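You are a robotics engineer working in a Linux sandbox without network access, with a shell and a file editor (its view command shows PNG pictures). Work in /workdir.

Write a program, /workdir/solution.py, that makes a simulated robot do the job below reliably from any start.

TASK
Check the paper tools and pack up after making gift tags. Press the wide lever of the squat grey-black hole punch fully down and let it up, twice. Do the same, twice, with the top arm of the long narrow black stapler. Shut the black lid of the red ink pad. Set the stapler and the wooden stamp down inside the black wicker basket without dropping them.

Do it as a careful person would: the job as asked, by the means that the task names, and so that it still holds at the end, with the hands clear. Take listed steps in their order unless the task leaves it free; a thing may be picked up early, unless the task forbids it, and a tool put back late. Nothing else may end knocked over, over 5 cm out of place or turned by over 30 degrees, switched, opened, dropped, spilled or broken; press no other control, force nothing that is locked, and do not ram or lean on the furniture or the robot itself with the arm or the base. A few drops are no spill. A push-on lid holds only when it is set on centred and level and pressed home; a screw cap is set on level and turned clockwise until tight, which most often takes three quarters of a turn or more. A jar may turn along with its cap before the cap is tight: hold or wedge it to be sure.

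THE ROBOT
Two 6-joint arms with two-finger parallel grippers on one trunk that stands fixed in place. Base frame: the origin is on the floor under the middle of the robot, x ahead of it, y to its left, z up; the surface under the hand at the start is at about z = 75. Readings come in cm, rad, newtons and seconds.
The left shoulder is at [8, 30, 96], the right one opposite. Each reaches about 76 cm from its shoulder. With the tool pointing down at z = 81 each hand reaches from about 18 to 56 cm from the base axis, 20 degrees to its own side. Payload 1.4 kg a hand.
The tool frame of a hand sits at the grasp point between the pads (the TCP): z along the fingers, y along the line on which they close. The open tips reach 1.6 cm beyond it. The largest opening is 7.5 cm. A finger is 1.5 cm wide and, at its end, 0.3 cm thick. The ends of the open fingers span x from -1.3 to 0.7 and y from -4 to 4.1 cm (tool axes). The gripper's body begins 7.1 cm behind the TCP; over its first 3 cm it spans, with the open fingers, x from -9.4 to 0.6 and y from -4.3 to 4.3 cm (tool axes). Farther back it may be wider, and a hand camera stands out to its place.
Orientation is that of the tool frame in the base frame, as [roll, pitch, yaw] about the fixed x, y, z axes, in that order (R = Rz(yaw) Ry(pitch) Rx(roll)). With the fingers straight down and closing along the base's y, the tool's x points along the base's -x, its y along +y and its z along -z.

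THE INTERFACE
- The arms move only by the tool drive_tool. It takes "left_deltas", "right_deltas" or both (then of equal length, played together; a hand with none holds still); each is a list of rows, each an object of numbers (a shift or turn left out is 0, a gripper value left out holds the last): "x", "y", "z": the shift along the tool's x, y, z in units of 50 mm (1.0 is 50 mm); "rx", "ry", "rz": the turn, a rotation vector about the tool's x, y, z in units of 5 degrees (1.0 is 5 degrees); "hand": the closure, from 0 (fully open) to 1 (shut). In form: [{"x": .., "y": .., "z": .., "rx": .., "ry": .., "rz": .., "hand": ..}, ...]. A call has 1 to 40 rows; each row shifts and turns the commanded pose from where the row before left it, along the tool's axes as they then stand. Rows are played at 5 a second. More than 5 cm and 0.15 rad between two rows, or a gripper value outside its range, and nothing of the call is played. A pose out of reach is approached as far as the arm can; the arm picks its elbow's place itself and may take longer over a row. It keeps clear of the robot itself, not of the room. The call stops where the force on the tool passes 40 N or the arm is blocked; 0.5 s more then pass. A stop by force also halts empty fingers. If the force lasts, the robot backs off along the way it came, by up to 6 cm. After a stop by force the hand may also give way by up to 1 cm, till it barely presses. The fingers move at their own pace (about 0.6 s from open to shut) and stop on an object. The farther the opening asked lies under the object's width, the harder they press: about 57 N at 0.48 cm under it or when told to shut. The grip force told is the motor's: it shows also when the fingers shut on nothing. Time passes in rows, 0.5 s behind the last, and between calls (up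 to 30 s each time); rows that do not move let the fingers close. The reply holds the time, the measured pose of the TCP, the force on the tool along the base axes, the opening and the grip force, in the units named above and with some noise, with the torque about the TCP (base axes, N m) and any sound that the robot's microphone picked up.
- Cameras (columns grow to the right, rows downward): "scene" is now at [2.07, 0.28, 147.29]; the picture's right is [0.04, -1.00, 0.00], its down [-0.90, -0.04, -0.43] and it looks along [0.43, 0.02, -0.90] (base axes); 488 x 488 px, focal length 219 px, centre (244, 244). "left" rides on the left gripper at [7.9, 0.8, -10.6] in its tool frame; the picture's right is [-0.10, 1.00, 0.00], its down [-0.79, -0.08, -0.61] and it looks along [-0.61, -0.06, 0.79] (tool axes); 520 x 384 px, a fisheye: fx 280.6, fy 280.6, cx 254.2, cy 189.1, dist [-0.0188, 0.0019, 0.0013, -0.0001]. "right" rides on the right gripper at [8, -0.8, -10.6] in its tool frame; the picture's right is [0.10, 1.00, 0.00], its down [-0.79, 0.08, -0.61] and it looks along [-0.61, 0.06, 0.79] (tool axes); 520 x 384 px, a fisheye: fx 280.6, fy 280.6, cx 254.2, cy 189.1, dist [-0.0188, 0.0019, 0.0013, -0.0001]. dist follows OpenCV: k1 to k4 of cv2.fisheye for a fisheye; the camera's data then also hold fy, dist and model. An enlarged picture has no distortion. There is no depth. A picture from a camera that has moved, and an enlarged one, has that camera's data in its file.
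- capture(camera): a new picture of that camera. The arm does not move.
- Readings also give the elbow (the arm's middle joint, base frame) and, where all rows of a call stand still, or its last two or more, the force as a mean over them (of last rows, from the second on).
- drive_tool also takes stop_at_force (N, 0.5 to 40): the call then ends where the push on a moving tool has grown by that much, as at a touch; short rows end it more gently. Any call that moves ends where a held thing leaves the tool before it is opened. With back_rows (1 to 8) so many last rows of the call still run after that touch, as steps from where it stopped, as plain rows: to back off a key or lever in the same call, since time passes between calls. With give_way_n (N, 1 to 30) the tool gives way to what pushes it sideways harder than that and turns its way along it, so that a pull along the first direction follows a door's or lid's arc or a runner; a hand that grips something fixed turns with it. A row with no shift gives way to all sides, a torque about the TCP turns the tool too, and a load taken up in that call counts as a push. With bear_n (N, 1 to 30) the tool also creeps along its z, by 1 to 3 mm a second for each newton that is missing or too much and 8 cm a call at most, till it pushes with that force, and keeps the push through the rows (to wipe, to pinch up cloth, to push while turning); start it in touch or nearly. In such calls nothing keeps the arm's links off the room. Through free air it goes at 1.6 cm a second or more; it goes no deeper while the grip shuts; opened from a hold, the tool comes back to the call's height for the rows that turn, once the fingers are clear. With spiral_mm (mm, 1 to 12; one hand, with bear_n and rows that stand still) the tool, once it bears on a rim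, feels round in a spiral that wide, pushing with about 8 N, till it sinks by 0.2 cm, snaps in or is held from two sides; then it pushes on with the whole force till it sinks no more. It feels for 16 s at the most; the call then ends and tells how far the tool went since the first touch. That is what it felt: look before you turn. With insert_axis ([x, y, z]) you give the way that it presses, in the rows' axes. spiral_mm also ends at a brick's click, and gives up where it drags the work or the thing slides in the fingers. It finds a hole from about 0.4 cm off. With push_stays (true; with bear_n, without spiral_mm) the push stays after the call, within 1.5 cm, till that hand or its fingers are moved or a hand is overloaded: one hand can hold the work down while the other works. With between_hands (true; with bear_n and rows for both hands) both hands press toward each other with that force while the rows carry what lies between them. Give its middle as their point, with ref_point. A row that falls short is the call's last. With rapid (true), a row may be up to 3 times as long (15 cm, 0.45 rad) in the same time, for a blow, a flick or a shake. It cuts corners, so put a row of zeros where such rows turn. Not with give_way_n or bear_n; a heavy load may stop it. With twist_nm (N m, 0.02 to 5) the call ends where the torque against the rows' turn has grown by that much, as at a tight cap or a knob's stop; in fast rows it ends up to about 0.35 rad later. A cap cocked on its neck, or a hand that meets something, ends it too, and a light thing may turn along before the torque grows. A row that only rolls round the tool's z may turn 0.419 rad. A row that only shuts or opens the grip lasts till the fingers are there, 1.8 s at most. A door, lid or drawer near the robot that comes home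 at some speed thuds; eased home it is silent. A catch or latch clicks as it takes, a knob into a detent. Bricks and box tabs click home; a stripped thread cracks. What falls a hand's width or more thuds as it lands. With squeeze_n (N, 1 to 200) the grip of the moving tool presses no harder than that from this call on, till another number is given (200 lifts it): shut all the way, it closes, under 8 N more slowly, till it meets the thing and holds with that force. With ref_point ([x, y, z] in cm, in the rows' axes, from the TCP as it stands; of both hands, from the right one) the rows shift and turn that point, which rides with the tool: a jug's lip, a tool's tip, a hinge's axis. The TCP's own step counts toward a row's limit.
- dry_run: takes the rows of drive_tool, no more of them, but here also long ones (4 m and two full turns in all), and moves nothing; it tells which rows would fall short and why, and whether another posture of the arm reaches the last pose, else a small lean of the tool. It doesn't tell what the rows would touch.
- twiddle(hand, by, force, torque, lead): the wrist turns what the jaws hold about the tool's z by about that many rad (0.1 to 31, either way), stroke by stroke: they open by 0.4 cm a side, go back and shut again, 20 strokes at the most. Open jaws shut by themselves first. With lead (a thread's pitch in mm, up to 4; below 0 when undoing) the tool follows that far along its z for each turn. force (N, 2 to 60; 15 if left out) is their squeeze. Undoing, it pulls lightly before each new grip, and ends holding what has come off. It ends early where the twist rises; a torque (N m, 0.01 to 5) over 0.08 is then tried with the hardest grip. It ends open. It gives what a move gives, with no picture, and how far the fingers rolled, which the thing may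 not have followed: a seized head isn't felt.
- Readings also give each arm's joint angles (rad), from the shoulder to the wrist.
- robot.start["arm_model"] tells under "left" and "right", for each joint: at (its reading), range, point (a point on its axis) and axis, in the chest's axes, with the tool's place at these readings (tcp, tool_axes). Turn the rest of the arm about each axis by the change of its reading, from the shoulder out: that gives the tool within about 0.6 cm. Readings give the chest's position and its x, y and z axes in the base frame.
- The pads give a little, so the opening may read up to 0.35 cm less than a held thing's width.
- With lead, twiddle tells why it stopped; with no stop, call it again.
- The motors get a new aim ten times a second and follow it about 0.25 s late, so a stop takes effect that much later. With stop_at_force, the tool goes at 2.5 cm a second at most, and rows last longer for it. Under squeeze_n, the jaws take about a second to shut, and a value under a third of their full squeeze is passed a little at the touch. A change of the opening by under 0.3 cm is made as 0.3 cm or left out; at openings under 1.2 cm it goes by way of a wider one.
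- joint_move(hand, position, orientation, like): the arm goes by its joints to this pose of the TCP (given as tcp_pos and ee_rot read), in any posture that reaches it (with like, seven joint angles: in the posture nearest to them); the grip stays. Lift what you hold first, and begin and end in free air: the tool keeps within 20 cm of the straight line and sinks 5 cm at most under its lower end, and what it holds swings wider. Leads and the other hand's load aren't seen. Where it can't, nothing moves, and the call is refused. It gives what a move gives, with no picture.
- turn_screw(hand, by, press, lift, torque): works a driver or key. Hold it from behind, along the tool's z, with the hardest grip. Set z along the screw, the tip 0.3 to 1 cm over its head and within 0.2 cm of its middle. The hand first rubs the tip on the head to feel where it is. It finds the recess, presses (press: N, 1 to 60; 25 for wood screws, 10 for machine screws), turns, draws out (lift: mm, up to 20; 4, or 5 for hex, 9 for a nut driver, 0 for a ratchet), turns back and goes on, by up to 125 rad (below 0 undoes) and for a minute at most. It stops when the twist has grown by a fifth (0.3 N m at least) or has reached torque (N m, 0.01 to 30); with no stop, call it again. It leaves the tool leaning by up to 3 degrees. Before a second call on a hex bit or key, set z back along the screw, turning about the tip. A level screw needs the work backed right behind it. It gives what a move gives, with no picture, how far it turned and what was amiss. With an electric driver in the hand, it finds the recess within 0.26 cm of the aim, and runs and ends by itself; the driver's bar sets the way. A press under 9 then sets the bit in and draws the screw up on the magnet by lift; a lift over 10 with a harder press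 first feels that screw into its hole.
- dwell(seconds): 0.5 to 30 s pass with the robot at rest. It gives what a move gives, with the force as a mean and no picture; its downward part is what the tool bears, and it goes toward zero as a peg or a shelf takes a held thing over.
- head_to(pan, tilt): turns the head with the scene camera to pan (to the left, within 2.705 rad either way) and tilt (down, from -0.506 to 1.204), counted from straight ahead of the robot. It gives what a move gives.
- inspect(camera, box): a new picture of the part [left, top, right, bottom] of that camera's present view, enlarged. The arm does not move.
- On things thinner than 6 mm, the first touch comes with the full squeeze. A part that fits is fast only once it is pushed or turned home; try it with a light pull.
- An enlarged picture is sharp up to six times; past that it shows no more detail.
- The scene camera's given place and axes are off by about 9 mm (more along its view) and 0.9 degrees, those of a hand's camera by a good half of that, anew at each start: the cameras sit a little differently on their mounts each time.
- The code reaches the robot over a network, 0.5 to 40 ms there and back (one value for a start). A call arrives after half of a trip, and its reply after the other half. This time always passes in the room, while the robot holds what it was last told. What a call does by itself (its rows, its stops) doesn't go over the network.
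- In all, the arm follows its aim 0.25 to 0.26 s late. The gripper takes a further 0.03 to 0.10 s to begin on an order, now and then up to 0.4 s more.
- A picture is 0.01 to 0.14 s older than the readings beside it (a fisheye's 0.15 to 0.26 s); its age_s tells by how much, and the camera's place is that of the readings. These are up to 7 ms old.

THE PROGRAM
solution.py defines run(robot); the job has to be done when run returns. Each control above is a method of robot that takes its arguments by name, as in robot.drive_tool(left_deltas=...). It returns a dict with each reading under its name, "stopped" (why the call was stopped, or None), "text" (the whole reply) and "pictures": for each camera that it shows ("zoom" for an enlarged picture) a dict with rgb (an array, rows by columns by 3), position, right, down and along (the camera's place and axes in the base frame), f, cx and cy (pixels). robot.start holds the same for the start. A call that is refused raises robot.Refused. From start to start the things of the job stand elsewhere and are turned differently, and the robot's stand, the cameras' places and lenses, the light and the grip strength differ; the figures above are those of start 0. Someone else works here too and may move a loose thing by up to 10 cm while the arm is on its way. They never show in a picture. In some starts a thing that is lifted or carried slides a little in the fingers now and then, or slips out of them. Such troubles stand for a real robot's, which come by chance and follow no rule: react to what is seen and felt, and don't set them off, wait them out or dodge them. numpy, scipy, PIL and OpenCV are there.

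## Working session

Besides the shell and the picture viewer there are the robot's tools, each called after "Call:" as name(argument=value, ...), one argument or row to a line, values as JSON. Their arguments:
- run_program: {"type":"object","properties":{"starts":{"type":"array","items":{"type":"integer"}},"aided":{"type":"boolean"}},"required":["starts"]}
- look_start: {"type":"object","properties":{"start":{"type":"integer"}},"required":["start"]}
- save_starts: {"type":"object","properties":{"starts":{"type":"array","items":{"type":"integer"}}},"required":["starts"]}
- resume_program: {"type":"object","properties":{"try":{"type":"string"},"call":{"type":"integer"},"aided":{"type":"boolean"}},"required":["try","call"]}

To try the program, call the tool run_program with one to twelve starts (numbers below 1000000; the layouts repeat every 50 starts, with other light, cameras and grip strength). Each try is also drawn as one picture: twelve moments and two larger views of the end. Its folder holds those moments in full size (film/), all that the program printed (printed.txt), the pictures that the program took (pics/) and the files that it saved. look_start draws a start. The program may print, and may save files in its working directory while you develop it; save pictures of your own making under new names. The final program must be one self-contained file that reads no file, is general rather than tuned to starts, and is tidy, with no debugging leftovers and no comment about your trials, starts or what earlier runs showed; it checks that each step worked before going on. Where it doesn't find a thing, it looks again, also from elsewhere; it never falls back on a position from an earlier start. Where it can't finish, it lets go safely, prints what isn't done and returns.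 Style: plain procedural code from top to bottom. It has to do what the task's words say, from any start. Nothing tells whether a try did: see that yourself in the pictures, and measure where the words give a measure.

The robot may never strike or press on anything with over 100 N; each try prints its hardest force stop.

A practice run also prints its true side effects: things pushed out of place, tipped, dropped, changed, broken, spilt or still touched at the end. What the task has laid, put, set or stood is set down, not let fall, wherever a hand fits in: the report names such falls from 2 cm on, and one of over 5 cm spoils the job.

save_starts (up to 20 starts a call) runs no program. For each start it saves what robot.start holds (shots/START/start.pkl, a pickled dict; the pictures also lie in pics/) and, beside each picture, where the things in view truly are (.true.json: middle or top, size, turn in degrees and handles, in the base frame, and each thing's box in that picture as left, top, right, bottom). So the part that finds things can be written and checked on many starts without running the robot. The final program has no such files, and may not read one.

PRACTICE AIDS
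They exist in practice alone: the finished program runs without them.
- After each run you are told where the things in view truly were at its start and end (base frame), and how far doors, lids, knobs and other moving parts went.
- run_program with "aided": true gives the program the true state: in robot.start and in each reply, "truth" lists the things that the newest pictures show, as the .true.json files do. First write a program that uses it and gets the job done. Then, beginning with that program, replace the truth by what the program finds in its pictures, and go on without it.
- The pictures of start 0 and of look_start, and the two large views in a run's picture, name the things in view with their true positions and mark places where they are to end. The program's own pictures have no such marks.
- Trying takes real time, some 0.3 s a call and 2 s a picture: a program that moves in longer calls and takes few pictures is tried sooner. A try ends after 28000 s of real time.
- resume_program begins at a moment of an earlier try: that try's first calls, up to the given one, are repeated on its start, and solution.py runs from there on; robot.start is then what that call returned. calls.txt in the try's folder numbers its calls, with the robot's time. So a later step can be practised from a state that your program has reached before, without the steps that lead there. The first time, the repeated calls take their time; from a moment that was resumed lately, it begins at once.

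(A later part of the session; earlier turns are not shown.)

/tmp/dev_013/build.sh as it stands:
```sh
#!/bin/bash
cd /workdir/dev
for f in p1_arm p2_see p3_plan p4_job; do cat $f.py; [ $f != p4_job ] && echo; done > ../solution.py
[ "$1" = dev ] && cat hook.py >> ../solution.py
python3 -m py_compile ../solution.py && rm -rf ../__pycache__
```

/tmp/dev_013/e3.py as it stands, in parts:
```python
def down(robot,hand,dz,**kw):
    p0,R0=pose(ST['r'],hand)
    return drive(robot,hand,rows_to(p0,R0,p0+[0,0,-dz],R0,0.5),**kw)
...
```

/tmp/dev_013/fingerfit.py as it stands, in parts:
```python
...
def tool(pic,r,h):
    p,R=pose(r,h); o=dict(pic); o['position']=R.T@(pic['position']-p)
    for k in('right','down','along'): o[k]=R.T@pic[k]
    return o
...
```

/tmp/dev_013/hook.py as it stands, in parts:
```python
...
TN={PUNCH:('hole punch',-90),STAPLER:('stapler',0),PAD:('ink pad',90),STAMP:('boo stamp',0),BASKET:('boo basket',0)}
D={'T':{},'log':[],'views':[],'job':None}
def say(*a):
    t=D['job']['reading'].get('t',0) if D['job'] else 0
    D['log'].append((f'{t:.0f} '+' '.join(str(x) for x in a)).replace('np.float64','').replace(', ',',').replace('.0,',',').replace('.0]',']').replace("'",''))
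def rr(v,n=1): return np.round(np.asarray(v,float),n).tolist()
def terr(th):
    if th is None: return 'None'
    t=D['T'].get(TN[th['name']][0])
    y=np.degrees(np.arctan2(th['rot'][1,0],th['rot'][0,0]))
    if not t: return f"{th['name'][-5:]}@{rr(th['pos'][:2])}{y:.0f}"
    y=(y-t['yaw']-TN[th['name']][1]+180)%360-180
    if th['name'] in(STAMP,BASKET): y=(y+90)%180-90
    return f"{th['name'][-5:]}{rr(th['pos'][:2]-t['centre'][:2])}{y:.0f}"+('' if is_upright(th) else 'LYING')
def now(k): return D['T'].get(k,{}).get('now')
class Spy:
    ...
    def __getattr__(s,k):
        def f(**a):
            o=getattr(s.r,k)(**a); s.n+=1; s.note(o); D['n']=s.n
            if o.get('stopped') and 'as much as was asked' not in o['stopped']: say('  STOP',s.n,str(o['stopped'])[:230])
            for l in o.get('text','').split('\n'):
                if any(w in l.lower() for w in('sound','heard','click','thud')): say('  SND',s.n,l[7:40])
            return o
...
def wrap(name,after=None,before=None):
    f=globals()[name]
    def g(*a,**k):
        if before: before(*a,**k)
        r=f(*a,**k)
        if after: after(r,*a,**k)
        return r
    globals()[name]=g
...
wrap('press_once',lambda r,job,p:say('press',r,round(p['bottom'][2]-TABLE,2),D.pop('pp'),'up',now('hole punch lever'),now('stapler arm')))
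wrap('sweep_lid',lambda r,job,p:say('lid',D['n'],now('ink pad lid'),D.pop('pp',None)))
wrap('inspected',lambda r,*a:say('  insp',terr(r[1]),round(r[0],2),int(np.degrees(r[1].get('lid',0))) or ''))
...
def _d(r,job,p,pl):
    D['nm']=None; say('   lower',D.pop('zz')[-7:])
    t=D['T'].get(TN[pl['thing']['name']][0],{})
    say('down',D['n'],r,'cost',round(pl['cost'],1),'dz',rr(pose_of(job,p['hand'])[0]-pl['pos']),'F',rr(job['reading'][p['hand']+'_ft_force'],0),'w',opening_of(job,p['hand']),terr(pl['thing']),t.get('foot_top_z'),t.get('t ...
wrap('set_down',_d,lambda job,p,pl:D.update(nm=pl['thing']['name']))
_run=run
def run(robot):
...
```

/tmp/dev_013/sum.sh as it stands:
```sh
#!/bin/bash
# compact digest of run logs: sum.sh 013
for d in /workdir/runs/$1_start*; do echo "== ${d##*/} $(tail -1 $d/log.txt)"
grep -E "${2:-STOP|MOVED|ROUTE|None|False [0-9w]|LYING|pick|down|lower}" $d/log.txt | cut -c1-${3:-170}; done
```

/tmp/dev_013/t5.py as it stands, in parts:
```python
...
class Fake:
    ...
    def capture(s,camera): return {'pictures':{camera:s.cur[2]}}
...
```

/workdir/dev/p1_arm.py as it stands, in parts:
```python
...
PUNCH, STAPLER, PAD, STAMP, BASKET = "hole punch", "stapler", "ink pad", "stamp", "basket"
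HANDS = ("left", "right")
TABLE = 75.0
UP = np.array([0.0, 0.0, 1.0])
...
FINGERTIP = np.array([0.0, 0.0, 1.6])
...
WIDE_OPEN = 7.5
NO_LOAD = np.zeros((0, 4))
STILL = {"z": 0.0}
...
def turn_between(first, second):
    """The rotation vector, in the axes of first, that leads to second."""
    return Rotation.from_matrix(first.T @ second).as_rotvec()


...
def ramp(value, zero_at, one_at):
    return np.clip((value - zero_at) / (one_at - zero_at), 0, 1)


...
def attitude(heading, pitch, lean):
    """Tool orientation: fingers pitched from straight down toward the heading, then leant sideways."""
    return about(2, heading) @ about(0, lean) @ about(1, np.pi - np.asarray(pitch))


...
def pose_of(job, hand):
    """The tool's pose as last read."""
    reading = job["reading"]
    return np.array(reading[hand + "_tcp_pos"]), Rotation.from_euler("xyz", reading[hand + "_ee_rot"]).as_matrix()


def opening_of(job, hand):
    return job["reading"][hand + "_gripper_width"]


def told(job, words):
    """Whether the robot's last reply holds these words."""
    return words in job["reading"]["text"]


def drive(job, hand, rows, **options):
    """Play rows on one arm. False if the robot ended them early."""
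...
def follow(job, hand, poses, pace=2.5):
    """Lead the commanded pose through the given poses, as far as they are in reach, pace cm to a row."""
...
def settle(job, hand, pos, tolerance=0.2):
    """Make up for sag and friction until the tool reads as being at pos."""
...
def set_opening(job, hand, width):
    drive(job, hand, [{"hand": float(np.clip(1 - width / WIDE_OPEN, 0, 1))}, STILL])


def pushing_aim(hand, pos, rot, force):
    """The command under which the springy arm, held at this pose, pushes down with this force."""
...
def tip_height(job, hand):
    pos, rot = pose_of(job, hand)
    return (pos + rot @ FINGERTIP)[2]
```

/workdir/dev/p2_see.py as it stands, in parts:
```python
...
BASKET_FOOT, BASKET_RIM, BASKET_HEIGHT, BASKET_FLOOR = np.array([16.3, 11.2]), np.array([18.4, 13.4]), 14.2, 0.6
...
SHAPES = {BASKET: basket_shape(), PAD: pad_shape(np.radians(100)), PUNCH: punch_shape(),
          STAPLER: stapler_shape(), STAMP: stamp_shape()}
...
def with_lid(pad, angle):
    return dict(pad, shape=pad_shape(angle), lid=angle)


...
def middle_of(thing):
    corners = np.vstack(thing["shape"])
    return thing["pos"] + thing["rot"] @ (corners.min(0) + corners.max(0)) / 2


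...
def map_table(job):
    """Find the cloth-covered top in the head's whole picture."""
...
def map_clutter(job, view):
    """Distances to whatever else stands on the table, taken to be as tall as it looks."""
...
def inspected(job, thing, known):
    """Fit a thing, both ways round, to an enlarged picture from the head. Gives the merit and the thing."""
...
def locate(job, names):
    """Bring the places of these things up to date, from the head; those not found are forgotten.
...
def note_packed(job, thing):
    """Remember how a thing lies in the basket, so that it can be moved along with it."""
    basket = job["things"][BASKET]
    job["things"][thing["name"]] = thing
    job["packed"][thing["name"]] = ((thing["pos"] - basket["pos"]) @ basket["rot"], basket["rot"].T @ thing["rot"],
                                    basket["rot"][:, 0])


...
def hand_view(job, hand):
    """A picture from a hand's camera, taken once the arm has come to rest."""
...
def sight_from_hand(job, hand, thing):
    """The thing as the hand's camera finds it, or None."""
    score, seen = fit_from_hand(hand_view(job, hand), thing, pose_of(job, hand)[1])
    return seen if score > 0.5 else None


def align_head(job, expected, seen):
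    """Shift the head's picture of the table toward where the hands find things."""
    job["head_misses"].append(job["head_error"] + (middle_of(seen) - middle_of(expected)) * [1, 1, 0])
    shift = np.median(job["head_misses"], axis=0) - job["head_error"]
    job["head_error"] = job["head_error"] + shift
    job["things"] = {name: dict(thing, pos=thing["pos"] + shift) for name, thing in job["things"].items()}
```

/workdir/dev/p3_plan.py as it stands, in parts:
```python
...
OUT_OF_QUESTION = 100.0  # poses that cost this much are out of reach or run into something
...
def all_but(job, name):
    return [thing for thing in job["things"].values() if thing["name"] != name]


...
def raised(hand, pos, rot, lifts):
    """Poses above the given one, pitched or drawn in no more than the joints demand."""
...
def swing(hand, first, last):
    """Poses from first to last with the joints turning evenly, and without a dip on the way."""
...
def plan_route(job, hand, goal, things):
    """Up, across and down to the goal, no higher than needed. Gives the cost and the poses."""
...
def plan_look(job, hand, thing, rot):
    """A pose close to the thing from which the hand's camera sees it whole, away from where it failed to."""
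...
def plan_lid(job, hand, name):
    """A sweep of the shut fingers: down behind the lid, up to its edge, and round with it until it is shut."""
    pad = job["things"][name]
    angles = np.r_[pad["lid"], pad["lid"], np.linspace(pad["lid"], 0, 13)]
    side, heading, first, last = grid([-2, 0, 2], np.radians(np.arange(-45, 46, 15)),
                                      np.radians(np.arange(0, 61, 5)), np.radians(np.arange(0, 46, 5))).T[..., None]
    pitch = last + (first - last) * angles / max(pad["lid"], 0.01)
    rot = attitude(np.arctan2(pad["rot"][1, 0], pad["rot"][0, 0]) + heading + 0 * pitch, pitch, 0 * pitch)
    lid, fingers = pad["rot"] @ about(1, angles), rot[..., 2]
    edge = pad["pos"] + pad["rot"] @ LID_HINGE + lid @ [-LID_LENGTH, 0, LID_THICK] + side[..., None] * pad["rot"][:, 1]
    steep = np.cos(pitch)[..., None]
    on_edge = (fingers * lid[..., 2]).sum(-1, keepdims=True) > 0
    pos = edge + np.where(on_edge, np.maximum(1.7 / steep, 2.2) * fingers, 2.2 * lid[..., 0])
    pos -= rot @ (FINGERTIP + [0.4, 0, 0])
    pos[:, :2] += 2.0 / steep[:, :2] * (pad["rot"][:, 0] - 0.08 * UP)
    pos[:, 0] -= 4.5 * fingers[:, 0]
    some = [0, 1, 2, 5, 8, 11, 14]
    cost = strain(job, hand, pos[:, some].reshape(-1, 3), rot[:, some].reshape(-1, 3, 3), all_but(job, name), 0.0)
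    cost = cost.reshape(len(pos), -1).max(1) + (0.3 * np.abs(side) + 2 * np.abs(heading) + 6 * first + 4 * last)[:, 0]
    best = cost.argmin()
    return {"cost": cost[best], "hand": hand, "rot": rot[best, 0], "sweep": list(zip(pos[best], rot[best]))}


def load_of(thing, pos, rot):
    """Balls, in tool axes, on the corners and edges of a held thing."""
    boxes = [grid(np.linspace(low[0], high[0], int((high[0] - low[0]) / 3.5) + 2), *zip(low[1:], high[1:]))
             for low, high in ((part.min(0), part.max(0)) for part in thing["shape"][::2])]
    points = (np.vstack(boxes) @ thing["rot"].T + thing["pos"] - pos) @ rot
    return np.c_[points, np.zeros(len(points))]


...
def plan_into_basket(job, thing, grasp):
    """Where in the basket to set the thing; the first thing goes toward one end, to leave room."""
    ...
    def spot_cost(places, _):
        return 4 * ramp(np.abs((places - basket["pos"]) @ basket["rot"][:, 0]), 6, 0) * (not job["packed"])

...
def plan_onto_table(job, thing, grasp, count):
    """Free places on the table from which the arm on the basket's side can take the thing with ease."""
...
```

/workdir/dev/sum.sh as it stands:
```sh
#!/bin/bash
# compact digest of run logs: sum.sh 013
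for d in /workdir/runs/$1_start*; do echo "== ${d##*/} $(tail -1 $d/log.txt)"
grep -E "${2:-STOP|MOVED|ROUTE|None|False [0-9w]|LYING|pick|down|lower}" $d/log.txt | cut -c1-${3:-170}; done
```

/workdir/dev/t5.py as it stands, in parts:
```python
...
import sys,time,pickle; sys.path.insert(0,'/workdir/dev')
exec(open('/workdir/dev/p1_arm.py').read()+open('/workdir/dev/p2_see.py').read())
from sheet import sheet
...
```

```bash
cd /workdir; cat > dev/p4_job.py <<'E'

# ---------------------------------------------------------------- getting about

HEAD_POSES = [(0.15, 0.95), (0.4, 0.9), (-0.2, 1.0)]


def travel(job, hand, goal):
    """Take the tool to a pose, round or over what is in the way. False if it was stopped."""
    return follow(job, hand, plan_route(job, hand, goal, all_but(job, None))[1])


def rise(job, hand, height):
    return follow(job, hand, zip(*raised(hand, *job["aim"][hand], np.linspace(0, height, 6)[1:])), pace=1.5)


def resting_pose(hand):
    """High up and to the side, out of the head's view of the table."""
    side = 1 if hand == "left" else -1
    return np.array([29.0, side * 49.0, TABLE + 26]), attitude(side * np.radians(40), np.radians(12), 0.0)


def withdraw(job):
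    for hand in HANDS:
        for _ in range(3):
            if np.linalg.norm(pose_of(job, hand)[0] - resting_pose(hand)[0]) < 5:
                break
            if not travel(job, hand, resting_pose(hand)):
                rise(job, hand, 5)


def aim_head(job, pan, tilt):
    job["reading"] = job["robot"].head_to(pan=pan, tilt=tilt)
    job["head_picture"] = job["robot"].capture(camera="scene")["pictures"]["scene"]


def get_ready(job):
    """Lift both hands clear of everything, swing them aside, and find the table."""
    for hand in HANDS:
        pos, rot = resting_pose(hand)
        rise(job, hand, max(pos[2] - job["aim"][hand][0][2], 0.1))
        follow(job, hand, zip(*swing(hand, job["aim"][hand], (pos, rot))))
        set_opening(job, hand, WIDE_OPEN)
        hand_view(job, hand)
    aim_head(job, *HEAD_POSES[0])
    map_table(job)


def survey(job, *needed):
    """Take the hands out of the way and look over the table, with the head turned other ways
    if a needed thing doesn't show. True if all of them were found."""
    withdraw(job)
    for head_pose in HEAD_POSES[1:] + HEAD_POSES[:1]:
        map_clutter(job, locate(job, [name for name in SHAPES if name not in job["packed"]]))
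        if all(name in job["things"] for name in needed):
            return True
        aim_head(job, *head_pose)
    return False


def approach(job, name, planner):
    """Plan the work on a thing, bring the better placed hand close, and plan again from what
    its camera sees. Gives the plan, or None if the thing isn't there or can't be reached."""
    plan = min((planner(job, hand, name) for hand in HANDS), key=lambda plan: plan["cost"])
    for looks_left in (2, 1, 0):
        if plan["cost"] >= OUT_OF_QUESTION:
            return None
        hand, expected = plan["hand"], job["things"][name]
        look_pos, look_rot = plan_look(job, hand, expected, plan["rot"])
        set_opening(job, hand, WIDE_OPEN)
        seen = travel(job, hand, (look_pos, look_rot)) and sight_from_hand(job, hand, expected)
        if not seen:
            job["poor_looks"].append(look_pos)
            return None
        miss = np.linalg.norm(middle_of(seen) - middle_of(expected))
        if looks_left == 2 and look_rot[2, 2] < -0.9 and miss < (2 if job["head_misses"] else 4):
            align_head(job, expected, seen)
        job["things"][name] = seen
        plan = planner(job, hand, name)
        if plan["cost"] < OUT_OF_QUESTION and (
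                not looks_left or miss < 1.5 and np.linalg.norm(turn_between(look_rot, plan["rot"])) < 0.45):
            return plan
    return None


# ---------------------------------------------------------------- the levers and the lid

def press_once(job, plan):
    """Press a lever, harder step by step, past its knock at the end stop or until it sinks no
    further, and let it up. True if it went right down."""
    hand, rot = plan["hand"], plan["rot"]
    top, bottom = plan["top"] - rot @ FINGERTIP, plan["bottom"] - rot @ FINGERTIP
    settle(job, hand, top + 1.5 * UP)
    lag = lag_of(job, hand) * [0.5, 0.5, 0]
    follow(job, hand, [(top + lag, rot)], pace=0.5)
    heights, knocked = [np.inf], False
    for force in (12, 19, 24, 28, 32, 36, 40, 44):
        ran = follow(job, hand, [pushing_aim(hand, bottom + lag, rot, force)], pace=0.5)
        heights.append(tip_height(job, hand) - plan["bottom"][2])
        at_end = knocked or not ran or force > 30 and heights[-2] - heights[-1] < 0.12
        knocked = knocked or told(job, "thud")
        if at_end or heights[-1] < -1.7:
            break
    follow(job, hand, [(bottom + lag, rot)] * ran + [(top + lag + 2.5 * UP, rot)], pace=0.6)
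    return min(heights) > -1.7 and (knocked or at_end and min(heights) < -0.3)


def work_lever(job, name):
    """Press a lever fully down and let it up, twice."""
    presses = 0
    for _ in range(5):
        plan = survey(job, name) and approach(job, name, plan_press)
        if plan:
            hand, rot = plan["hand"], plan["rot"]
            set_opening(job, hand, 0.0)
            if travel(job, hand, (plan["top"] - rot @ FINGERTIP + 2 * UP, rot)):
                while presses < 2 and press_once(job, plan):
                    presses += 1
        if presses == 2:
            return True
    return False


def sweep_lid(job, plan):
    """Draw the lid down with the shut fingers and press it home. True if it clicked."""
    hand, (above, behind, *sweep) = plan["hand"], plan["sweep"]
    set_opening(job, hand, 0.0)
    if not travel(job, hand, above):
        return False
    settle(job, hand, above[0], 0.3)
    follow(job, hand, [(behind[0] + 0.7 * lag_of(job, hand), behind[1])], pace=0.6)
    settle(job, hand, behind[0], 0.3)
    lag = 0.5 * lag_of(job, hand)
    ran = follow(job, hand, [(pos + lag, rot) for pos, rot in sweep], pace=0.6)
    clicked, (pos, rot) = told(job, "click"), sweep[-1]
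    for force in (8, 16, 24):
        if ran and (force == 8 or not clicked):
            ran = follow(job, hand, [pushing_aim(hand, pos + lag, rot, force)], pace=0.5)
            clicked = clicked or told(job, "click")
    if ran:
        follow(job, hand, [(pos + lag, rot)], pace=0.6)
    rise(job, hand, 4)
    job["things"][PAD] = with_lid(job["things"][PAD], 0.0)
    return clicked


def shut_lid(job, name):
    """Shut the pad. It has to look shut, and to have clicked or have been pressed once more."""
    sweeps, clicked = 0, False
    for _ in range(6):
        if survey(job, name):
            score, pad = inspected(job, job["things"][name], all_but(job, name))
            if score > 0.5:
                job["things"][name] = pad
            if job["things"][name]["lid"] < 0.2 and (clicked or sweeps > 1):
                return True
            plan = approach(job, name, plan_lid)
            if plan:
                clicked = sweep_lid(job, plan)
                sweeps += 1
    return False


# ---------------------------------------------------------------- packing

def holding(job, grasp):
    return abs(opening_of(job, grasp["hand"]) - grasp["width"]) < 0.9


def let_go(job, hand):
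    """Open the fingers a little and take them up and away."""
    set_opening(job, hand, min(opening_of(job, hand) + 2.4, WIDE_OPEN))
    job["load"][hand] = NO_LOAD
    pos, rot = job["aim"][hand]
    follow(job, hand, [(pos - 1.5 * rot[:, 2] + 2.5 * UP, rot)], pace=0.8)


def pick_up(job, name, plan):
    """Grip the thing and lift it a little. Gives the thing as it stood and the grasp as made, or None."""
    hand, pos, rot = plan["hand"], plan["pos"], plan["rot"]
    set_opening(job, hand, plan["opening"])
    ready = pos - 3.5 * rot[:, 2] + 1.0 * UP
    if not travel(job, hand, (ready, rot)):
        return None
    settle(job, hand, ready)
    if follow(job, hand, [(pos + 0.6 * lag_of(job, hand), rot)], pace=0.7):
        settle(job, hand, pos)
        drive(job, hand, [{"hand": 1.0}, STILL, STILL])
        if holding(job, plan):
            grasp = dict(plan, pos=pose_of(job, hand)[0], rot=pose_of(job, hand)[1])
            thing = job["things"].pop(name)
            job["load"][hand] = load_of(thing, grasp["pos"], grasp["rot"])
            follow(job, hand, [(job["aim"][hand][0] + 4 * UP, rot)], pace=0.7)
            return thing, grasp
    let_go(job, hand)
    return None


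def lower(job, hand, pos):
    """Lower a held thing in small steps until the hand no longer follows. True if that is near pos."""
    settle(job, hand, pos + 3 * UP, 0.3)
    heights = []
    for step in (2.2,) + (0.8,) * 9:
        aim_pos, aim_rot = job["aim"][hand]
        ran = follow(job, hand, [(aim_pos - step * UP, aim_rot)], pace=0.4)
        heights.append(pose_of(job, hand)[0][2])
        pushing = -lag_of(job, hand)[2]
        if not ran or pushing > 3 or len(heights) > 2 and heights[-3] - heights[-1] < 0.45:
            break
    follow(job, hand, [(job["aim"][hand][0] + 0.7 * max(pushing, 0) * UP, aim_rot)], pace=0.5)
    return np.linalg.norm(pose_of(job, hand)[0] - pos) < 4


def place_in_basket(job, thing, grasp):
    """Bring the thing over the basket, see that the basket is still there, and choose a place in it."""
    hand, placing = grasp["hand"], plan_into_basket(job, thing, grasp)
    if placing["cost"] < OUT_OF_QUESTION:
        over = raised(hand, placing["pos"], placing["rot"], np.array([BASKET_HEIGHT + 4]))
        if travel(job, hand, (over[0][0], over[1][0])):
            locate(job, [BASKET])
            if BASKET in job["things"] or survey(job, BASKET):
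                return plan_into_basket(job, thing, grasp)
    return None


def set_down(job, thing, grasp, to_basket):
    """Set the held thing down in the basket or on the table. True if it stands there, still held."""
    hand = grasp["hand"]
    placing = place_in_basket(job, thing, grasp) if to_basket else plan_onto_table(job, thing, grasp, 2)[0]
    if not (placing and placing["cost"] < OUT_OF_QUESTION and holding(job, grasp)
            and travel(job, hand, (placing["pos"] + 3 * UP, placing["rot"]))
            and lower(job, hand, placing["pos"]) and holding(job, grasp)):
        return False
    job["things"][thing["name"]] = placing["thing"]
    if to_basket:
        note_packed(job, placing["thing"])
    return True


def carry(job, name, plan):
    """Move the thing as planned, or failing that put it back on the table. Afterwards the hand is empty."""
    lifted = pick_up(job, name, plan)
    if lifted:
        thing, grasp = lifted
        for to_basket in (plan["to_basket"], plan["to_basket"], False, False):
            if not holding(job, grasp) or set_down(job, thing, grasp, to_basket and BASKET in job["things"]):
                break
            rise(job, plan["hand"], 3)
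        else:
            lower(job, plan["hand"], grasp["pos"])
        let_go(job, plan["hand"])


def pack(job, name):
    for _ in range(7):
        plan = survey(job, name, BASKET) and approach(job, name, plan_carry)
        if plan:
            carry(job, name, plan)
        if name in job["packed"]:
            return True
    return False


# ---------------------------------------------------------------- the job

def run(robot):
    job = {"robot": robot, "reading": robot.start, "things": {}, "packed": {}, "poor_looks": [],
           "load": {hand: NO_LOAD for hand in HANDS}, "mount": {hand: (0.2, np.zeros(3)) for hand in HANDS},
           "head_error": np.zeros(3), "head_misses": []}
    job["aim"] = {hand: pose_of(job, hand) for hand in HANDS}
    steps = [("press the hole punch twice", work_lever, PUNCH), ("press the stapler twice", work_lever, STAPLER),
             ("shut the ink pad", shut_lid, PAD), ("set the stapler in the basket", pack, STAPLER),
             ("set the stamp in the basket", pack, STAMP)]
    get_ready(job)
    while steps and steps[0][1](job, steps[0][2]):
        steps.pop(0)
    withdraw(job)
    print("Not done: " + "; ".join(step[0] for step in steps) if steps else "All done.")
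E
python3 - <<'E'
def sub(f,a,b):
    s=open(f).read(); assert s.count(a)==1,(f,a,s.count(a)); open(f,'w').write(s.replace(a,b))
sub('dev/p1_arm.py','''def opening_of(''','''def lag_of(job, hand):
    """How far the command lies beyond the tool."""
    return job["aim"][hand][0] - pose_of(job, hand)[0]


def opening_of(''')
sub('dev/p2_see.py','''    job["things"][thing["name"]] = thing
    job["packed"]''','''    job["packed"]''')
sub('dev/p3_plan.py','''    pos[:, :2] += 2.0 / steep[:, :2] * (pad["rot"][:, 0] - 0.08 * UP)''','''    pos[:, :2] += 2.0 * ramp(pad["lid"], 0.6, 1.3) / steep[:, :2] * (pad["rot"][:, 0] - 0.08 * UP)''')
f='dev/hook.py'
sub(f,"                if any(w in l.lower()","                if 'out of reach' in l or 'slip' in l or 'slid' in l: say('  REACH',s.n,l[:200])\n                if any(w in l.lower()")
s=open(f).read(); i=s.index('def _d('); j=s.index('_run=run')
s=s[:i]+'''def _d(r,job,th,g,tb):
    n=th['name']; t=D['T'].get(TN[n][0],{})
    say('down',D['n'],r,tb,'F',rr(job['reading'][g['hand']+'_ft_force'],0),'w',opening_of(job,g['hand']),terr(job['things'].get(n)),t.get('foot_top_z'),t.get('tilt'),now('stapler arm'))
wrap('set_down',_d,lambda job,th,*a:D.update(held=th['name']))
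wrap('lower',lambda r,job,h,p:(D.update(nm=None),say('   lower',r,rr(pose_of(job,h)[0]-p),D.pop('zz')[-6:])),lambda *a:D.update(nm=D['held']))
'''+s[j:]
s=s.replace("say('lid',D['n'],now","say('lid',D['n'],r,now")
open(f,'w').write(s)
E
dev/build.sh dev; python3 dev/t11.py '013*' | cut -c1-2500
```

```text
12 punch 8 [-0.8 0.8 0.1] 0.93 | 12 apler 8 [ 0.3 -0.2 0.3] 0.97 | 12 k pad 35 [-0.5 0.4 0.1] 0.93 | 12 apler 1 [-0.2 -0.1 0.3] 0.95 | 12 stamp 25 [-0. -0.2 0.6] 0.84 | 14 punch 11 [-1.1 -0.2 0.2] 0.92 | 14 apler 23 [ 0.3 -0. -0.1] 0.97 | 14 k pad 42 [ 0.6 0.3 -0.4] 0.60 | 14 k pad 1 [-1.2 0.7 -0.4] 0.80 | 14 apler 16 [ 0.4 -0.2 0.3] 0.97 | 2 punch 8 [0.6 0.1 0.4] 0.91 | 2 apler 8 [-0.6 0.2 0.4] 0.94 | 2 k pad 45 [-0.1 -0.2 1.1] 0.82 | 2 apler 24 [-0.2 -1.4 0.7] 0.86 | 2 apler 21 [-0.  0.2 0. ] 0.90 | 2 stamp 50 [-0.2 -0.4 1.5] 0.84 | 2 stamp 25 [ 0.3 -1.  0.9] 0.88 | 20 punch 8 [-2.  0.5 0.5] 0.96 | 20 apler 13 [ 0.9 -2.1 0.4] 0.90 | 20 apler 19 [-0.8 -0.2 1.2] 0.80 | 20 k pad 40 [-0.1 0.  0.2] 0.77 | 20 apler 34 [ 0. -0.5 0.3] 0.78 | 20 apler 15 [-0. -2.3 0.8] 0.86 | 20 apler 6 [-0.  0.2 -0.2] 0.93 | 20 stamp 50 [-1.4 -0.9 2.8] 0.81 | 21 punch 8 [ 1.3 2. -0.3] 0.88 | 21 apler 10 [-0.4 0.3 0.2] 0.96 | 21 k pad 20 [-0.5 -0.3 -0.1] 0.93 | 21 apler 35 [-0.2 -0.4 -0.4] 0.91 | 21 stamp 25 [-0.3 -0.5 0.1] 0.90 | 21 stamp 10 [-0.3 1.4 0.2] 0.97 | 22 punch 8 [-0.1 0.5 0.7] 0.78 | 22 apler 8 [-0.6 0.8 0.3] 0.95 | 22 k pad 35 [-0.7 -0.7 1.6] 0.79 | 22 apler 16 [-0.4 -1.9 0.6] 0.91 | 22 apler 24 [-0. -0.2 -0.1] 0.87 | 22 stamp 45 [-0.3 -1.9 1.3] 0.75 | 22 stamp 50 [-0.5 0.1 0.2] 0.86 | 3 punch 8 [ 0. -0.5 0.3] 0.84 | 3 apler 8 [-0.4 -0.1 0.2] 0.97 | 3 k pad 45 [-0.1 0.  0. ] 0.69 | 3 apler 45 [-0.8 -2.4 1.9] 0.69 | 3 apler 50 [-0.1 0. -0.1] 0.81 | 3 stamp 35 [-0.6 -0.  0.4] 0.87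 | 3 stamp 9 [-1.2 -1.8 0.7] 0.92 | 6 punch 7 [-0.5 0.5 0.3] 0.89 | 6 apler 9 [ 0.2 -0.2 0.4] 0.93 | 6 k pad 45 [ 0.2 0.2 -0.1] 0.69 | 6 apler 15 [-0.3 -0.9 0.1] 0.97 | 6 stamp 60 [-1.1 0.3 0.9] 0.72 | 6 stamp 5 [-0.2 -0.5 0.3] 0.55
```

Call:
run_program(
  starts=[14,12,24,18,23,7,25,16],
  aided=true,
)

```text
start 14: the program ran to its end; ended at 362 s after 164 calls; force stops 0; side effects: none; picture: runs/016_start14/film.png
truly, at the start (base frame, cm): hole punch lever middle [48.0, -15.0, 80.8], turned to -0.0 degrees (shut 0.0, open 16.0); stapler arm middle [50.7, -2.1, 79.1], turned to -0.0 degrees (shut 0.0, open 9.0); ink pad lid middle [66.9, -19.0, 79.4], turned to 100.0 degrees (shut 0.0, open 180.0); stapler middle [50.8, -2.1, 76.6], turned 174.0 degrees; boo basket middle [57.4, 32.0, 84.6], turned 82.0 degrees; boo stamp middle [69.8, 5.5, 78.6], turned 46.0 degrees; hole punch middle [47.0, -15.0, 76.9], turned 90.0 degrees; ink pad middle [62.0, -19.0, 75.7], turned -90.0 degrees; pouch of peanut butter cups middle [75.5, -37.5, 84.7], turned -112.0 degrees; wooden gift tag middle [50.0, 65.0, 75.2], turned -90.0 degrees; tumbler lid middle [73.5, -56.5, 92.0], turned -80.0 degrees; halloween tumbler middle [73.5, -56.5, 83.6], turned -80.0 degrees
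truly, at the end (base frame, cm): hole punch lever middle [48.0, -15.0, 80.8], turned to -0.0 degrees (shut 0.0, open 16.0); stapler arm middle [56.2, 35.5, 79.7], turned to -0.0 degrees (shut 0.0, open 9.0); ink pad lid middle [62.0, -19.0, 76.7], turned to -0.0 degrees (shut 0.0, open 180.0); stapler middle [56.2, 35.7, 77.2], turned -92.0 degrees; boo basket middle [57.4, 32.0, 84.6], turned 82.0 degrees; boo stamp middle [65.9, 31.1, 79.2], turned 63.0 degrees; wooden gift tag middle [50.0, 65.0, 75.2], turned -90.0 degrees
truly, parts that move: hole punch lever turns from 0 (shut) to 16 (open) degrees: -0 at the start, -0 to 16 on the way, -0 at the end; stapler arm turns from 0 (shut) to 9 (open) degrees: -0 at the start, -0 to 9 on the way, -0 at the end; ink pad lid turns from 0 (shut) to 180 (open) degrees: 100 at the start, -0 to 100 on the way, -0 at the end; bath bomb box flap turns from 0 (shut) to 150 (open) degrees: 0 at the start, 0 to 0 on the way, 0 at the end
All done.

start 12: the program ran to its end; ended at 298 s after 153 calls; force stops 0; side effects: none; picture: runs/016_start12/film.png
truly, at the start (base frame, cm): hole punch lever middle [43.0, -10.0, 80.8], turned to -0.0 degrees (shut 0.0, open 16.0); stapler arm middle [45.6, 4.9, 79.1], turned to -0.0 degrees (shut 0.0, open 9.0); ink pad lid middle [61.9, -14.0, 79.4], turned to 100.0 degrees (shut 0.0, open 180.0); stapler middle [45.6, 5.0, 76.6], turned -104.0 degrees; boo basket middle [55.0, 30.0, 84.6], turned 0.0 degrees; boo stamp middle [62.0, 10.4, 78.6], turned 133.0 degrees; hole punch middle [42.0, -10.0, 76.9], turned 90.0 degrees; ink pad middle [57.0, -14.0, 75.7], turned -90.0 degrees; pouch of peanut butter cups middle [70.5, -32.5, 84.7], turned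 -112.0 degrees; tumbler lid middle [68.5, -51.5, 92.0], turned -80.0 degrees; halloween tumbler middle [68.5, -51.5, 83.6], turned -80.0 degrees; straw middle [60.8, -60.0, 75.4], turned -87.0 degrees; wooden gift tag middle [45.0, 70.0, 75.2], turned -90.0 degrees
truly, at the end (base frame, cm): hole punch lever middle [43.0, -10.0, 80.8], turned to -0.0 degrees (shut 0.0, open 16.0); stapler arm middle [58.8, 30.3, 79.7], turned to -0.0 degrees (shut 0.0, open 9.0); ink pad lid middle [56.7, -14.2, 76.7], turned to -0.0 degrees (shut 0.0, open 180.0); stapler middle [58.9, 30.4, 77.2], turned -149.0 degrees; boo basket middle [55.0, 30.0, 84.6], turned 0.0 degrees; boo stamp middle [48.7, 34.0, 79.2], turned 179.0 degrees; wooden gift tag middle [45.0, 70.0, 75.2], turned -90.0 degrees; tumbler lid middle [68.5, -51.5, 92.0], turned -80.0 degrees; straw middle [60.8, -60.0, 75.4], turned -87.0 degrees; halloween tumbler middle [68.5, -51.5, 83.6], turned -80.0 degrees
truly, parts that move: hole punch lever turns from 0 (shut) to 16 (open) degrees: -0 at the start, -0 to 16 on the way, -0 at the end; stapler arm turns from 0 (shut) to 9 (open) degrees: -0 at the start, -0 to 9 on the way, -0 at the end; ink pad lid turns from 0 (shut) to 180 (open) degrees: 100 at the start, -0 to 100 on the way, -0 at the end; bath bomb box flap turns from 0 (shut) to 150 (open) degrees: 0 at the start, 0 to 0 on the way, 0 at the end
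All done.

start 24: the program ran to its end; ended at 308 s after 149 calls; force stops 0; side effects: none; picture: runs/016_start24/film.png
truly, at the start (base frame, cm): hole punch lever middle [48.0, -15.0, 80.8], turned to -0.0 degrees (shut 0.0, open 16.0); stapler arm middle [42.1, 2.3, 79.1], turned to -0.0 degrees (shut 0.0, open 9.0); ink pad lid middle [66.9, -19.0, 79.4], turned to 100.0 degrees (shut 0.0, open 180.0); stapler middle [42.0, 2.4, 76.6], turned -68.0 degrees; boo basket middle [58.4, 37.0, 84.6], turned -12.0 degrees; boo stamp middle [64.8, 14.6, 78.6], turned 74.0 degrees; hole punch middle [47.0, -15.0, 76.9], turned 90.0 degrees; ink pad middle [62.0, -19.0, 75.7], turned -90.0 degrees; pouch of peanut butter cups middle [75.5, -37.5, 84.7], turned -112.0 degrees; wooden gift tag middle [50.0, 65.0, 75.2], turned -90.0 degrees; tumbler lid middle [73.5, -56.5, 92.0], turned -80.0 degrees; halloween tumbler middle [73.5, -56.5, 83.6], turned -80.0 degrees
truly, at the end (base frame, cm): hole punch lever middle [48.0, -15.0, 80.8], turned to -0.0 degrees (shut 0.0, open 16.0); stapler arm middle [62.3, 34.4, 79.7], turned to -0.0 degrees (shut 0.0, open 9.0); ink pad lid middle [61.8, -19.1, 76.7], turned to -0.0 degrees (shut 0.0, open 180.0); stapler middle [62.1, 34.4, 77.2], turned -8.0 degrees; boo basket middle [58.6, 37.0, 84.6], turned -12.0 degrees; boo stamp middle [64.4, 42.4, 79.2], turned 74.0 degrees; wooden gift tag middle [50.0, 65.0, 75.2], turned -90.0 degrees
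truly, parts that move: hole punch lever turns from 0 (shut) to 16 (open) degrees: -0 at the start, -0 to 16 on the way, -0 at the end; stapler arm turns from 0 (shut) to 9 (open) degrees: -0 at the start, -0 to 9 on the way, -0 at the end; ink pad lid turns from 0 (shut) to 180 (open) degrees: 100 at the start, -0 to 100 on the way, -0 at the end; bath bomb box flap turns from 0 (shut) to 150 (open) degrees: 0 at the start, 0 to 0 on the way, 0 at the end
All done.

start 18: the program ran to its end; ended at 383 s after 193 calls; force stops 0; side effects: none; picture: runs/016_start18/film.png
truly, at the start (base frame, cm): hole punch lever middle [43.0, -15.0, 80.8], turned to -0.0 degrees (shut 0.0, open 16.0); stapler arm middle [42.4, 4.2, 79.1], turned to -0.0 degrees (shut 0.0, open 9.0); ink pad lid middle [61.9, -19.0, 79.4], turned to 100.0 degrees (shut 0.0, open 180.0); stapler middle [42.5, 4.3, 76.6], turned -112.0 degrees; boo basket middle [57.9, 30.4, 84.6], turned -179.0 degrees; boo stamp middle [61.3, -8.7, 78.6], turned 119.0 degrees; hole punch middle [42.0, -15.0, 76.9], turned 90.0 degrees; ink pad middle [57.0, -19.0, 75.7], turned -90.0 degrees; pouch of peanut butter cups middle [70.5, -37.5, 84.7], turned -112.0 degrees; tumbler lid middle [68.5, -56.5, 92.0], turned -80.0 degrees; halloween tumbler middle [68.5, -56.5, 83.6], turned -80.0 degrees; wooden gift tag middle [45.0, 65.0, 75.2], turned -90.0 degrees; straw middle [60.8, -65.0, 75.4], turned -87.0 degrees
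truly, at the end (base frame, cm): hole punch lever middle [43.0, -15.0, 80.8], turned to -0.0 degrees (shut 0.0, open 16.0); stapler arm middle [60.7, 30.6, 79.7], turned to -0.0 degrees (shut 0.0, open 9.0); ink pad lid middle [56.8, -19.0, 76.7], turned to -0.0 degrees (shut 0.0, open 180.0); stapler middle [60.8, 30.6, 77.2], turned 172.0 degrees; boo basket middle [57.9, 30.4, 84.6], turned -179.0 degrees; boo stamp middle [51.9, 36.6, 79.2], turned -151.0 degrees; wooden gift tag middle [45.0, 65.0, 75.2], turned -90.0 degrees; tumbler lid middle [68.5, -56.5, 92.0], turned -80.0 degrees; hole punch middle [42.0, -15.0, 76.9], turned 90.0 degrees; halloween tumbler middle [68.5, -56.5, 83.6], turned -80.0 degrees; straw middle [60.8, -65.0, 75.4], turned -87.0 degrees
truly, parts that move: hole punch lever turns from 0 (shut) to 16 (open) degrees: -0 at the start, -0 to 16 on the way, -0 at the end; stapler arm turns from 0 (shut) to 9 (open) degrees: -0 at the start, -0 to 9 on the way, -0 at the end; ink pad lid turns from 0 (shut) to 180 (open) degrees: 100 at the start, -0 to 100 on the way, -0 at the end; bath bomb box flap turns from 0 (shut) to 150 (open) degrees: 0 at the start, 0 to 0 on the way, 0 at the end
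All done.

start 23: the program ran to its end; ended at 297 s after 154 calls; force stops 0; side effects: none; picture: runs/016_start23/film.png
truly, at the start (base frame, cm): hole punch lever middle [43.0, -15.0, 80.8], turned to -0.0 degrees (shut 0.0, open 16.0); stapler arm middle [39.7, 1.0, 79.1], turned to -0.0 degrees (shut 0.0, open 9.0); ink pad lid middle [61.9, -19.0, 79.4], turned to 100.0 degrees (shut 0.0, open 180.0); stapler middle [39.6, 0.9, 76.6], turned 23.0 degrees; boo basket middle [50.3, 37.0, 84.6], turned 167.0 degrees; boo stamp middle [62.5, 6.7, 78.6], turned 111.0 degrees; hole punch middle [42.0, -15.0, 76.9], turned 90.0 degrees; ink pad middle [57.0, -19.0, 75.7], turned -90.0 degrees; pouch of peanut butter cups middle [70.5, -37.5, 84.7], turned -112.0 degrees; wooden gift tag middle [45.0, 65.0, 75.2], turned -90.0 degrees; halloween tumbler middle [68.5, -56.5, 83.6], turned -80.0 degrees; tumbler lid middle [68.5, -56.5, 92.0], turned -80.0 degrees; wooden gift tag middle [65.0, 65.0, 75.2], turned -90.0 degrees; black bath bomb box middle [79.8, 0.2, 80.4], turned -79.0 degrees; straw middle [60.8, -65.0, 75.4], turned -87.0 degrees
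truly, at the end (base frame, cm): hole punch lever middle [43.0, -15.0, 80.8], turned to -0.0 degrees (shut 0.0, open 16.0); stapler arm middle [54.9, 35.3, 79.7], turned to -0.0 degrees (shut 0.0, open 9.0); ink pad lid middle [56.8, -19.0, 76.7], turned to -0.0 degrees (shut 0.0, open 180.0); stapler middle [54.8, 35.3, 77.2], turned -7.0 degrees; boo basket middle [50.3, 37.0, 84.6], turned 167.0 degrees; boo stamp middle [46.2, 44.7, 79.2], turned -100.0 degrees; wooden gift tag middle [45.0, 65.0, 75.2], turned -90.0 degrees; tumbler lid middle [68.5, -56.5, 92.0], turned -80.0 degrees; hole punch middle [42.0, -15.0, 76.9], turned 90.0 degrees; halloween tumbler middle [68.5, -56.5, 83.6], turned -80.0 degrees; straw middle [60.8, -65.0, 75.4], turned -87.0 degrees
truly, parts that move: hole punch lever turns from 0 (shut) to 16 (open) degrees: -0 at the start, -0 to 16 on the way, -0 at the end; stapler arm turns from 0 (shut) to 9 (open) degrees: -0 at the start, -0 to 9 on the way, -0 at the end; ink pad lid turns from 0 (shut) to 180 (open) degrees: 100 at the start, -0 to 100 on the way, -0 at the end; bath bomb box flap turns from 0 (shut) to 150 (open) degrees: 0 at the start, 0 to 0 on the way, 0 at the end
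All done.

start 7: the program ran to its end; ended at 313 s after 148 calls; force stops 0; side effects: none; picture: runs/016_start7/film.png
truly, at the start (base frame, cm): hole punch lever middle [48.0, -15.0, 80.8], turned to -0.0 degrees (shut 0.0, open 16.0); stapler arm middle [50.4, -2.7, 79.1], turned to -0.0 degrees (shut 0.0, open 9.0); ink pad lid middle [66.9, -19.0, 79.4], turned to 100.0 degrees (shut 0.0, open 180.0); stapler middle [50.3, -2.7, 76.6], turned 12.0 degrees; boo basket middle [56.6, 35.0, 84.6], turned -90.0 degrees; boo stamp middle [64.3, -7.8, 78.6], turned -52.0 degrees; hole punch middle [47.0, -15.0, 76.9], turned 90.0 degrees; ink pad middle [62.0, -19.0, 75.7], turned -90.0 degrees; pouch of peanut butter cups middle [75.5, -37.5, 84.7], turned -112.0 degrees; wooden gift tag middle [50.0, 65.0, 75.2], turned -90.0 degrees; tumbler lid middle [73.5, -56.5, 92.0], turned -80.0 degrees; halloween tumbler middle [73.5, -56.5, 83.6], turned -80.0 degrees
truly, at the end (base frame, cm): hole punch lever middle [48.0, -15.0, 80.8], turned to -0.0 degrees (shut 0.0, open 16.0); stapler arm middle [57.1, 39.2, 79.7], turned to -0.0 degrees (shut 0.0, open 9.0); ink pad lid middle [61.9, -19.0, 76.7], turned to -0.0 degrees (shut 0.0, open 180.0); stapler middle [57.1, 39.1, 77.2], turned 102.0 degrees; boo basket middle [56.6, 35.0, 84.6], turned -90.0 degrees; boo stamp middle [62.7, 23.8, 79.2], turned -68.0 degrees; wooden gift tag middle [50.0, 65.0, 75.2], turned -90.0 degrees
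truly, parts that move: hole punch lever turns from 0 (shut) to 16 (open) degrees: -0 at the start, -0 to 16 on the way, -0 at the end; stapler arm turns from 0 (shut) to 9 (open) degrees: -0 at the start, -0 to 9 on the way, -0 at the end; ink pad lid turns from 0 (shut) to 180 (open) degrees: 100 at the start, -0 to 100 on the way, -0 at the end; bath bomb box flap turns from 0 (shut) to 150 (open) degrees: 0 at the start, 0 to 0 on the way, 0 at the end
All done.

start 25: the program ran to its end; ended at 451 s after 242 calls; force stops 0; side effects: none; picture: runs/016_start25/film.png
truly, at the start (base frame, cm): hole punch lever middle [43.0, -20.0, 80.8], turned to -0.0 degrees (shut 0.0, open 16.0); stapler arm middle [39.7, -4.2, 79.1], turned to -0.0 degrees (shut 0.0, open 9.0); ink pad lid middle [61.9, -24.0, 79.4], turned to 100.0 degrees (shut 0.0, open 180.0); stapler middle [39.7, -4.1, 76.6], turned -102.0 degrees; boo basket middle [55.0, 20.0, 84.6], turned 0.0 degrees; boo stamp middle [63.3, -3.7, 78.6], turned 37.0 degrees; hole punch middle [42.0, -20.0, 76.9], turned 90.0 degrees; ink pad middle [57.0, -24.0, 75.7], turned -90.0 degrees; wooden gift tag middle [45.0, 60.0, 75.2], turned -90.0 degrees; pouch of peanut butter cups middle [70.5, -42.5, 84.7], turned -112.0 degrees; wooden gift tag middle [65.0, 60.0, 75.2], turned -90.0 degrees; tumbler lid middle [68.5, -61.5, 92.0], turned -80.0 degrees; halloween tumbler middle [68.5, -61.5, 83.6], turned -80.0 degrees
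truly, at the end (base frame, cm): hole punch lever middle [43.0, -20.0, 80.8], turned to -0.0 degrees (shut 0.0, open 16.0); stapler arm middle [57.6, 22.0, 79.7], turned to -0.0 degrees (shut 0.0, open 9.0); ink pad lid middle [56.9, -24.0, 76.7], turned to -0.0 degrees (shut 0.0, open 180.0); stapler middle [57.7, 22.0, 77.2], turned -168.0 degrees; boo basket middle [55.2, 20.0, 84.6], turned 0.0 degrees; boo stamp middle [58.9, 13.0, 79.2], turned -9.0 degrees; wooden gift tag middle [45.0, 60.0, 75.2], turned -90.0 degrees; hole punch middle [42.0, -20.0, 76.9], turned 90.0 degrees; tumbler lid middle [68.5, -61.5, 92.0], turned -80.0 degrees; ink pad middle [56.9, -24.0, 75.7], turned -90.0 degrees
truly, parts that move: hole punch lever turns from 0 (shut) to 16 (open) degrees: -0 at the start, -0 to 16 on the way, -0 at the end; stapler arm turns from 0 (shut) to 9 (open) degrees: -0 at the start, -0 to 9 on the way, -0 at the end; ink pad lid turns from 0 (shut) to 180 (open) degrees: 100 at the start, -0 to 100 on the way, -0 at the end; bath bomb box flap turns from 0 (shut) to 150 (open) degrees: 0 at the start, 0 to 0 on the way, 0 at the end
All done.

start 16: the program ran to its end; ended at 380 s after 174 calls; force stops 0; side effects: none; picture: runs/016_start16/film.png
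truly, at the start (base frame, cm): hole punch lever middle [48.0, -20.0, 80.8], turned to -0.0 degrees (shut 0.0, open 16.0); stapler arm middle [50.3, -4.6, 79.1], turned to -0.0 degrees (shut 0.0, open 9.0); ink pad lid middle [66.9, -24.0, 79.4], turned to 100.0 degrees (shut 0.0, open 180.0); stapler middle [50.2, -4.6, 76.6], turned -4.0 degrees; boo basket middle [56.7, 24.9, 84.6], turned 88.0 degrees; boo stamp middle [64.2, 0.0, 78.6], turned 2.0 degrees; hole punch middle [47.0, -20.0, 76.9], turned 90.0 degrees; ink pad middle [62.0, -24.0, 75.7], turned -90.0 degrees; wooden gift tag middle [50.0, 60.0, 75.2], turned -90.0 degrees; pouch of peanut butter cups middle [75.5, -42.5, 84.7], turned -112.0 degrees; wooden gift tag middle [70.0, 60.0, 75.2], turned -90.0 degrees
truly, at the end (base frame, cm): hole punch lever middle [48.0, -20.0, 80.8], turned to -0.0 degrees (shut 0.0, open 16.0); stapler arm middle [56.9, 30.0, 79.7], turned to -0.0 degrees (shut 0.0, open 9.0); ink pad lid middle [62.0, -24.0, 76.7], turned to -0.0 degrees (shut 0.0, open 180.0); stapler middle [56.8, 29.9, 77.2], turned 71.0 degrees; boo basket middle [57.2, 25.3, 84.6], turned 88.0 degrees; boo stamp middle [58.3, 18.3, 79.2], turned -58.0 degrees; wooden gift tag middle [50.0, 60.0, 75.2], turned -90.0 degrees; hole punch middle [47.0, -20.0, 76.9], turned 90.0 degrees
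truly, parts that move: hole punch lever turns from 0 (shut) to 16 (open) degrees: -0 at the start, -0 to 16 on the way, -0 at the end; stapler arm turns from 0 (shut) to 9 (open) degrees: -0 at the start, -0 to 9 on the way, -0 at the end; ink pad lid turns from 0 (shut) to 180 (open) degrees: 100 at the start, -0 to 100 on the way, -0 at the end; bath bomb box flap turns from 0 (shut) to 150 (open) degrees: 0 at the start, 0 to 0 on the way, 0 at the end
All done.
```

```bash
cd /workdir
dev/sum.sh 016 'STOP|MOVED|ROUTE|REACH|None$|False [0-9wF]|LYING|lower False|plan.*None' 200 | grep -v " lid " ; grep -vE "insp|SND" runs/016_start25/log.txt | cut -c1-180 | tail -32
```

```text
== 016_start12 298 end calls 153 wall 273
== 016_start14 362 end calls 164 wall 324
86   MOVED stapler [50.8,-2.1,76.6] 174.0 -> [48.7,2.2,76.6] 163.0 tilt 0 call 50
102 press False 4.08 [0.04/5N/0] up -0.0 -0.0
== 016_start16 380 end calls 174 wall 354
297 down 140 True False F [0,0,0] w 2.64 stamp[-1.6,-0.9]3 [75,82.3] 1 -0.0
== 016_start18 383 end calls 193 wall 367
300 down 156 True False F [0,0,1] w 2.76 stamp[-1.6,0]5 [75,82.3] 1 -0.0
== 016_start23 297 end calls 154 wall 258
== 016_start24 308 end calls 149 wall 267
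== 016_start25 451 end calls 242 wall 425
48 press False 5.62 [3.93/2N/0,2.69/1N/0] up -0.0 -0.0
130   MOVED stapler [39.7,-4.1,76.6] -102.0 -> [45,-4,76.6] -76.0 tilt 0 call 84
131   MOVED stapler [45,-4,76.6] -76.0 -> [48.2,-3.7,76.6] -63.0 tilt 0 call 85
139 press False 4.46 [1.49/0N/0] up -0.0 -0.0
316 down 178 True False F [-1,-0,2] w 3.45 apler[-0.3,0.1]-4 [75,78.6] 3 0.2
== 016_start7 313 end calls 148 wall 267
166 plan 103 stapler (left,(0.8),12,)
187 press True 4.63 [4.94/14N/4.5,4.27/17N/7.4,3.94/22N/9.0,3.72/26N/9.0] up -0.0 -0.0
204 press True 4.63 [4.81/13N/5.0,4.17/16N/7.8,3.87/20N/9.0,3.67/26N/9.0] up -0.0 -0.0
215 locate 127 asket[-2.5,0.4]0 k pad[-2.4,0.7]1 punch[-2.3,0.5]0 apler[-2.3,0.6]1 stamp[-2.6,0.9]4
225 sight 132 right k pad[0.2,-0]-4 z 0.8 0.66 mount 0.46
229 sight 136 right k pad[0.1,0]-4 z 0.9 0.82 mount 0.46
229 plan 136 ink pad (right,(4.4),35,)
250 lid 144 True -0.0 None
256 locate 149 asket[-2.5,0.4]0 k pad[-2.4,0.9]-180 punch[-2.3,0.5]-0 apler[-2.3,0.7]1 stamp[-2.6,0.9]2
256 locate 152 asket[-2.5,0.4]0 k pad[-2.4,0.9]179 punch[-1.9,0.6]1 apler[-2.4,0.7]1 stamp[-2.6,0.9]3
274 sight 157 right apler[0,0.1]-4 z 0.7 0.84 mount 0.46
282 sight 161 right apler[0.1,0.4]-4 z 0.6 0.86 mount 0.46
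282 plan 161 stapler (right,(11.2),15,False)
299 pick 170 stapler True w 3.45 [47.7,-4,78.1] 2
316    lower True [0.3,0.2,0.7] [-0.5/5.8/-3N/1.8,-0.5/6.0/-2N/2.0,-0.2/4.1/1N/0.2,0.3/3.8/2N/0.0,1.0/3.7/4N/0.0,0.4/3.8/2N/0.0]
316 down 178 True False F [-1,-0,2] w 3.45 apler[-0.3,0.1]-4 [75,78.6] 3 0.2
326 locate 183 asket[-2.5,0.4]0 k pad[-2.5,0.9]180 punch[-1.9,0.6]1 apler[-2.1,0.6]1 stamp[-2.6,0.9]3
344 sight 188 left apler[-0.3,0.5]2 z -0.1 0.95 mount 0.46
349 sight 192 left apler[-0.2,0.4]2 z 0.1 0.96 mount 0.46
349 plan 192 stapler (left,(1.7),15,True)
362 pick 201 stapler True w 3.42 [42.5,-4.5,78.1] 3
368 locate 204 asket[-1.5,0.3]0
377    lower True [0,-0,-0.2] [-0.0/4.6/-1N/1.5,-0.1/3.8/-2N/0.6,0.7/3.7/3N/0.6,1.4/3.6/4N/0.6,0.4/3.7/3N/0.6]
377 down 210 True True F [-1,-1,3] w 3.42 apler[-0.2,0.3]2 [75.6,78.8] 0 -0.0
388 locate 217 asket[-1.6,0.3]0 k pad[-1.5,0.8]-180 punch[-1.4,0.5]0 stamp[-1.7,0.8]4
411 sight 222 left stamp[-0.4,0.5]-5 z -0.3 0.77 mount 0.46
411 plan 222 stamp (left,(9.0),50,True)
425 pick 229 stamp True w 2.73 [62.6,-3.7,80] 2
430 locate 232 asket[-1.5,0.4]0
440    lower True [0.7,-0.2,-0.2] [0.3/8.9/1N/3.5,0.4/6.8/2N/1.4,0.4/6.0/2N/0.6,1.1/5.9/4N/0.6,1.7/5.8/4N/0.6,0.6/5.8/-0N/0.6]
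440 down 239 True True F [0,-0,-0] w 2.7 stamp[-1.1,1.5]-4 [75.6,82.8] 1 -0.0
451 end calls 242 wall 425
```

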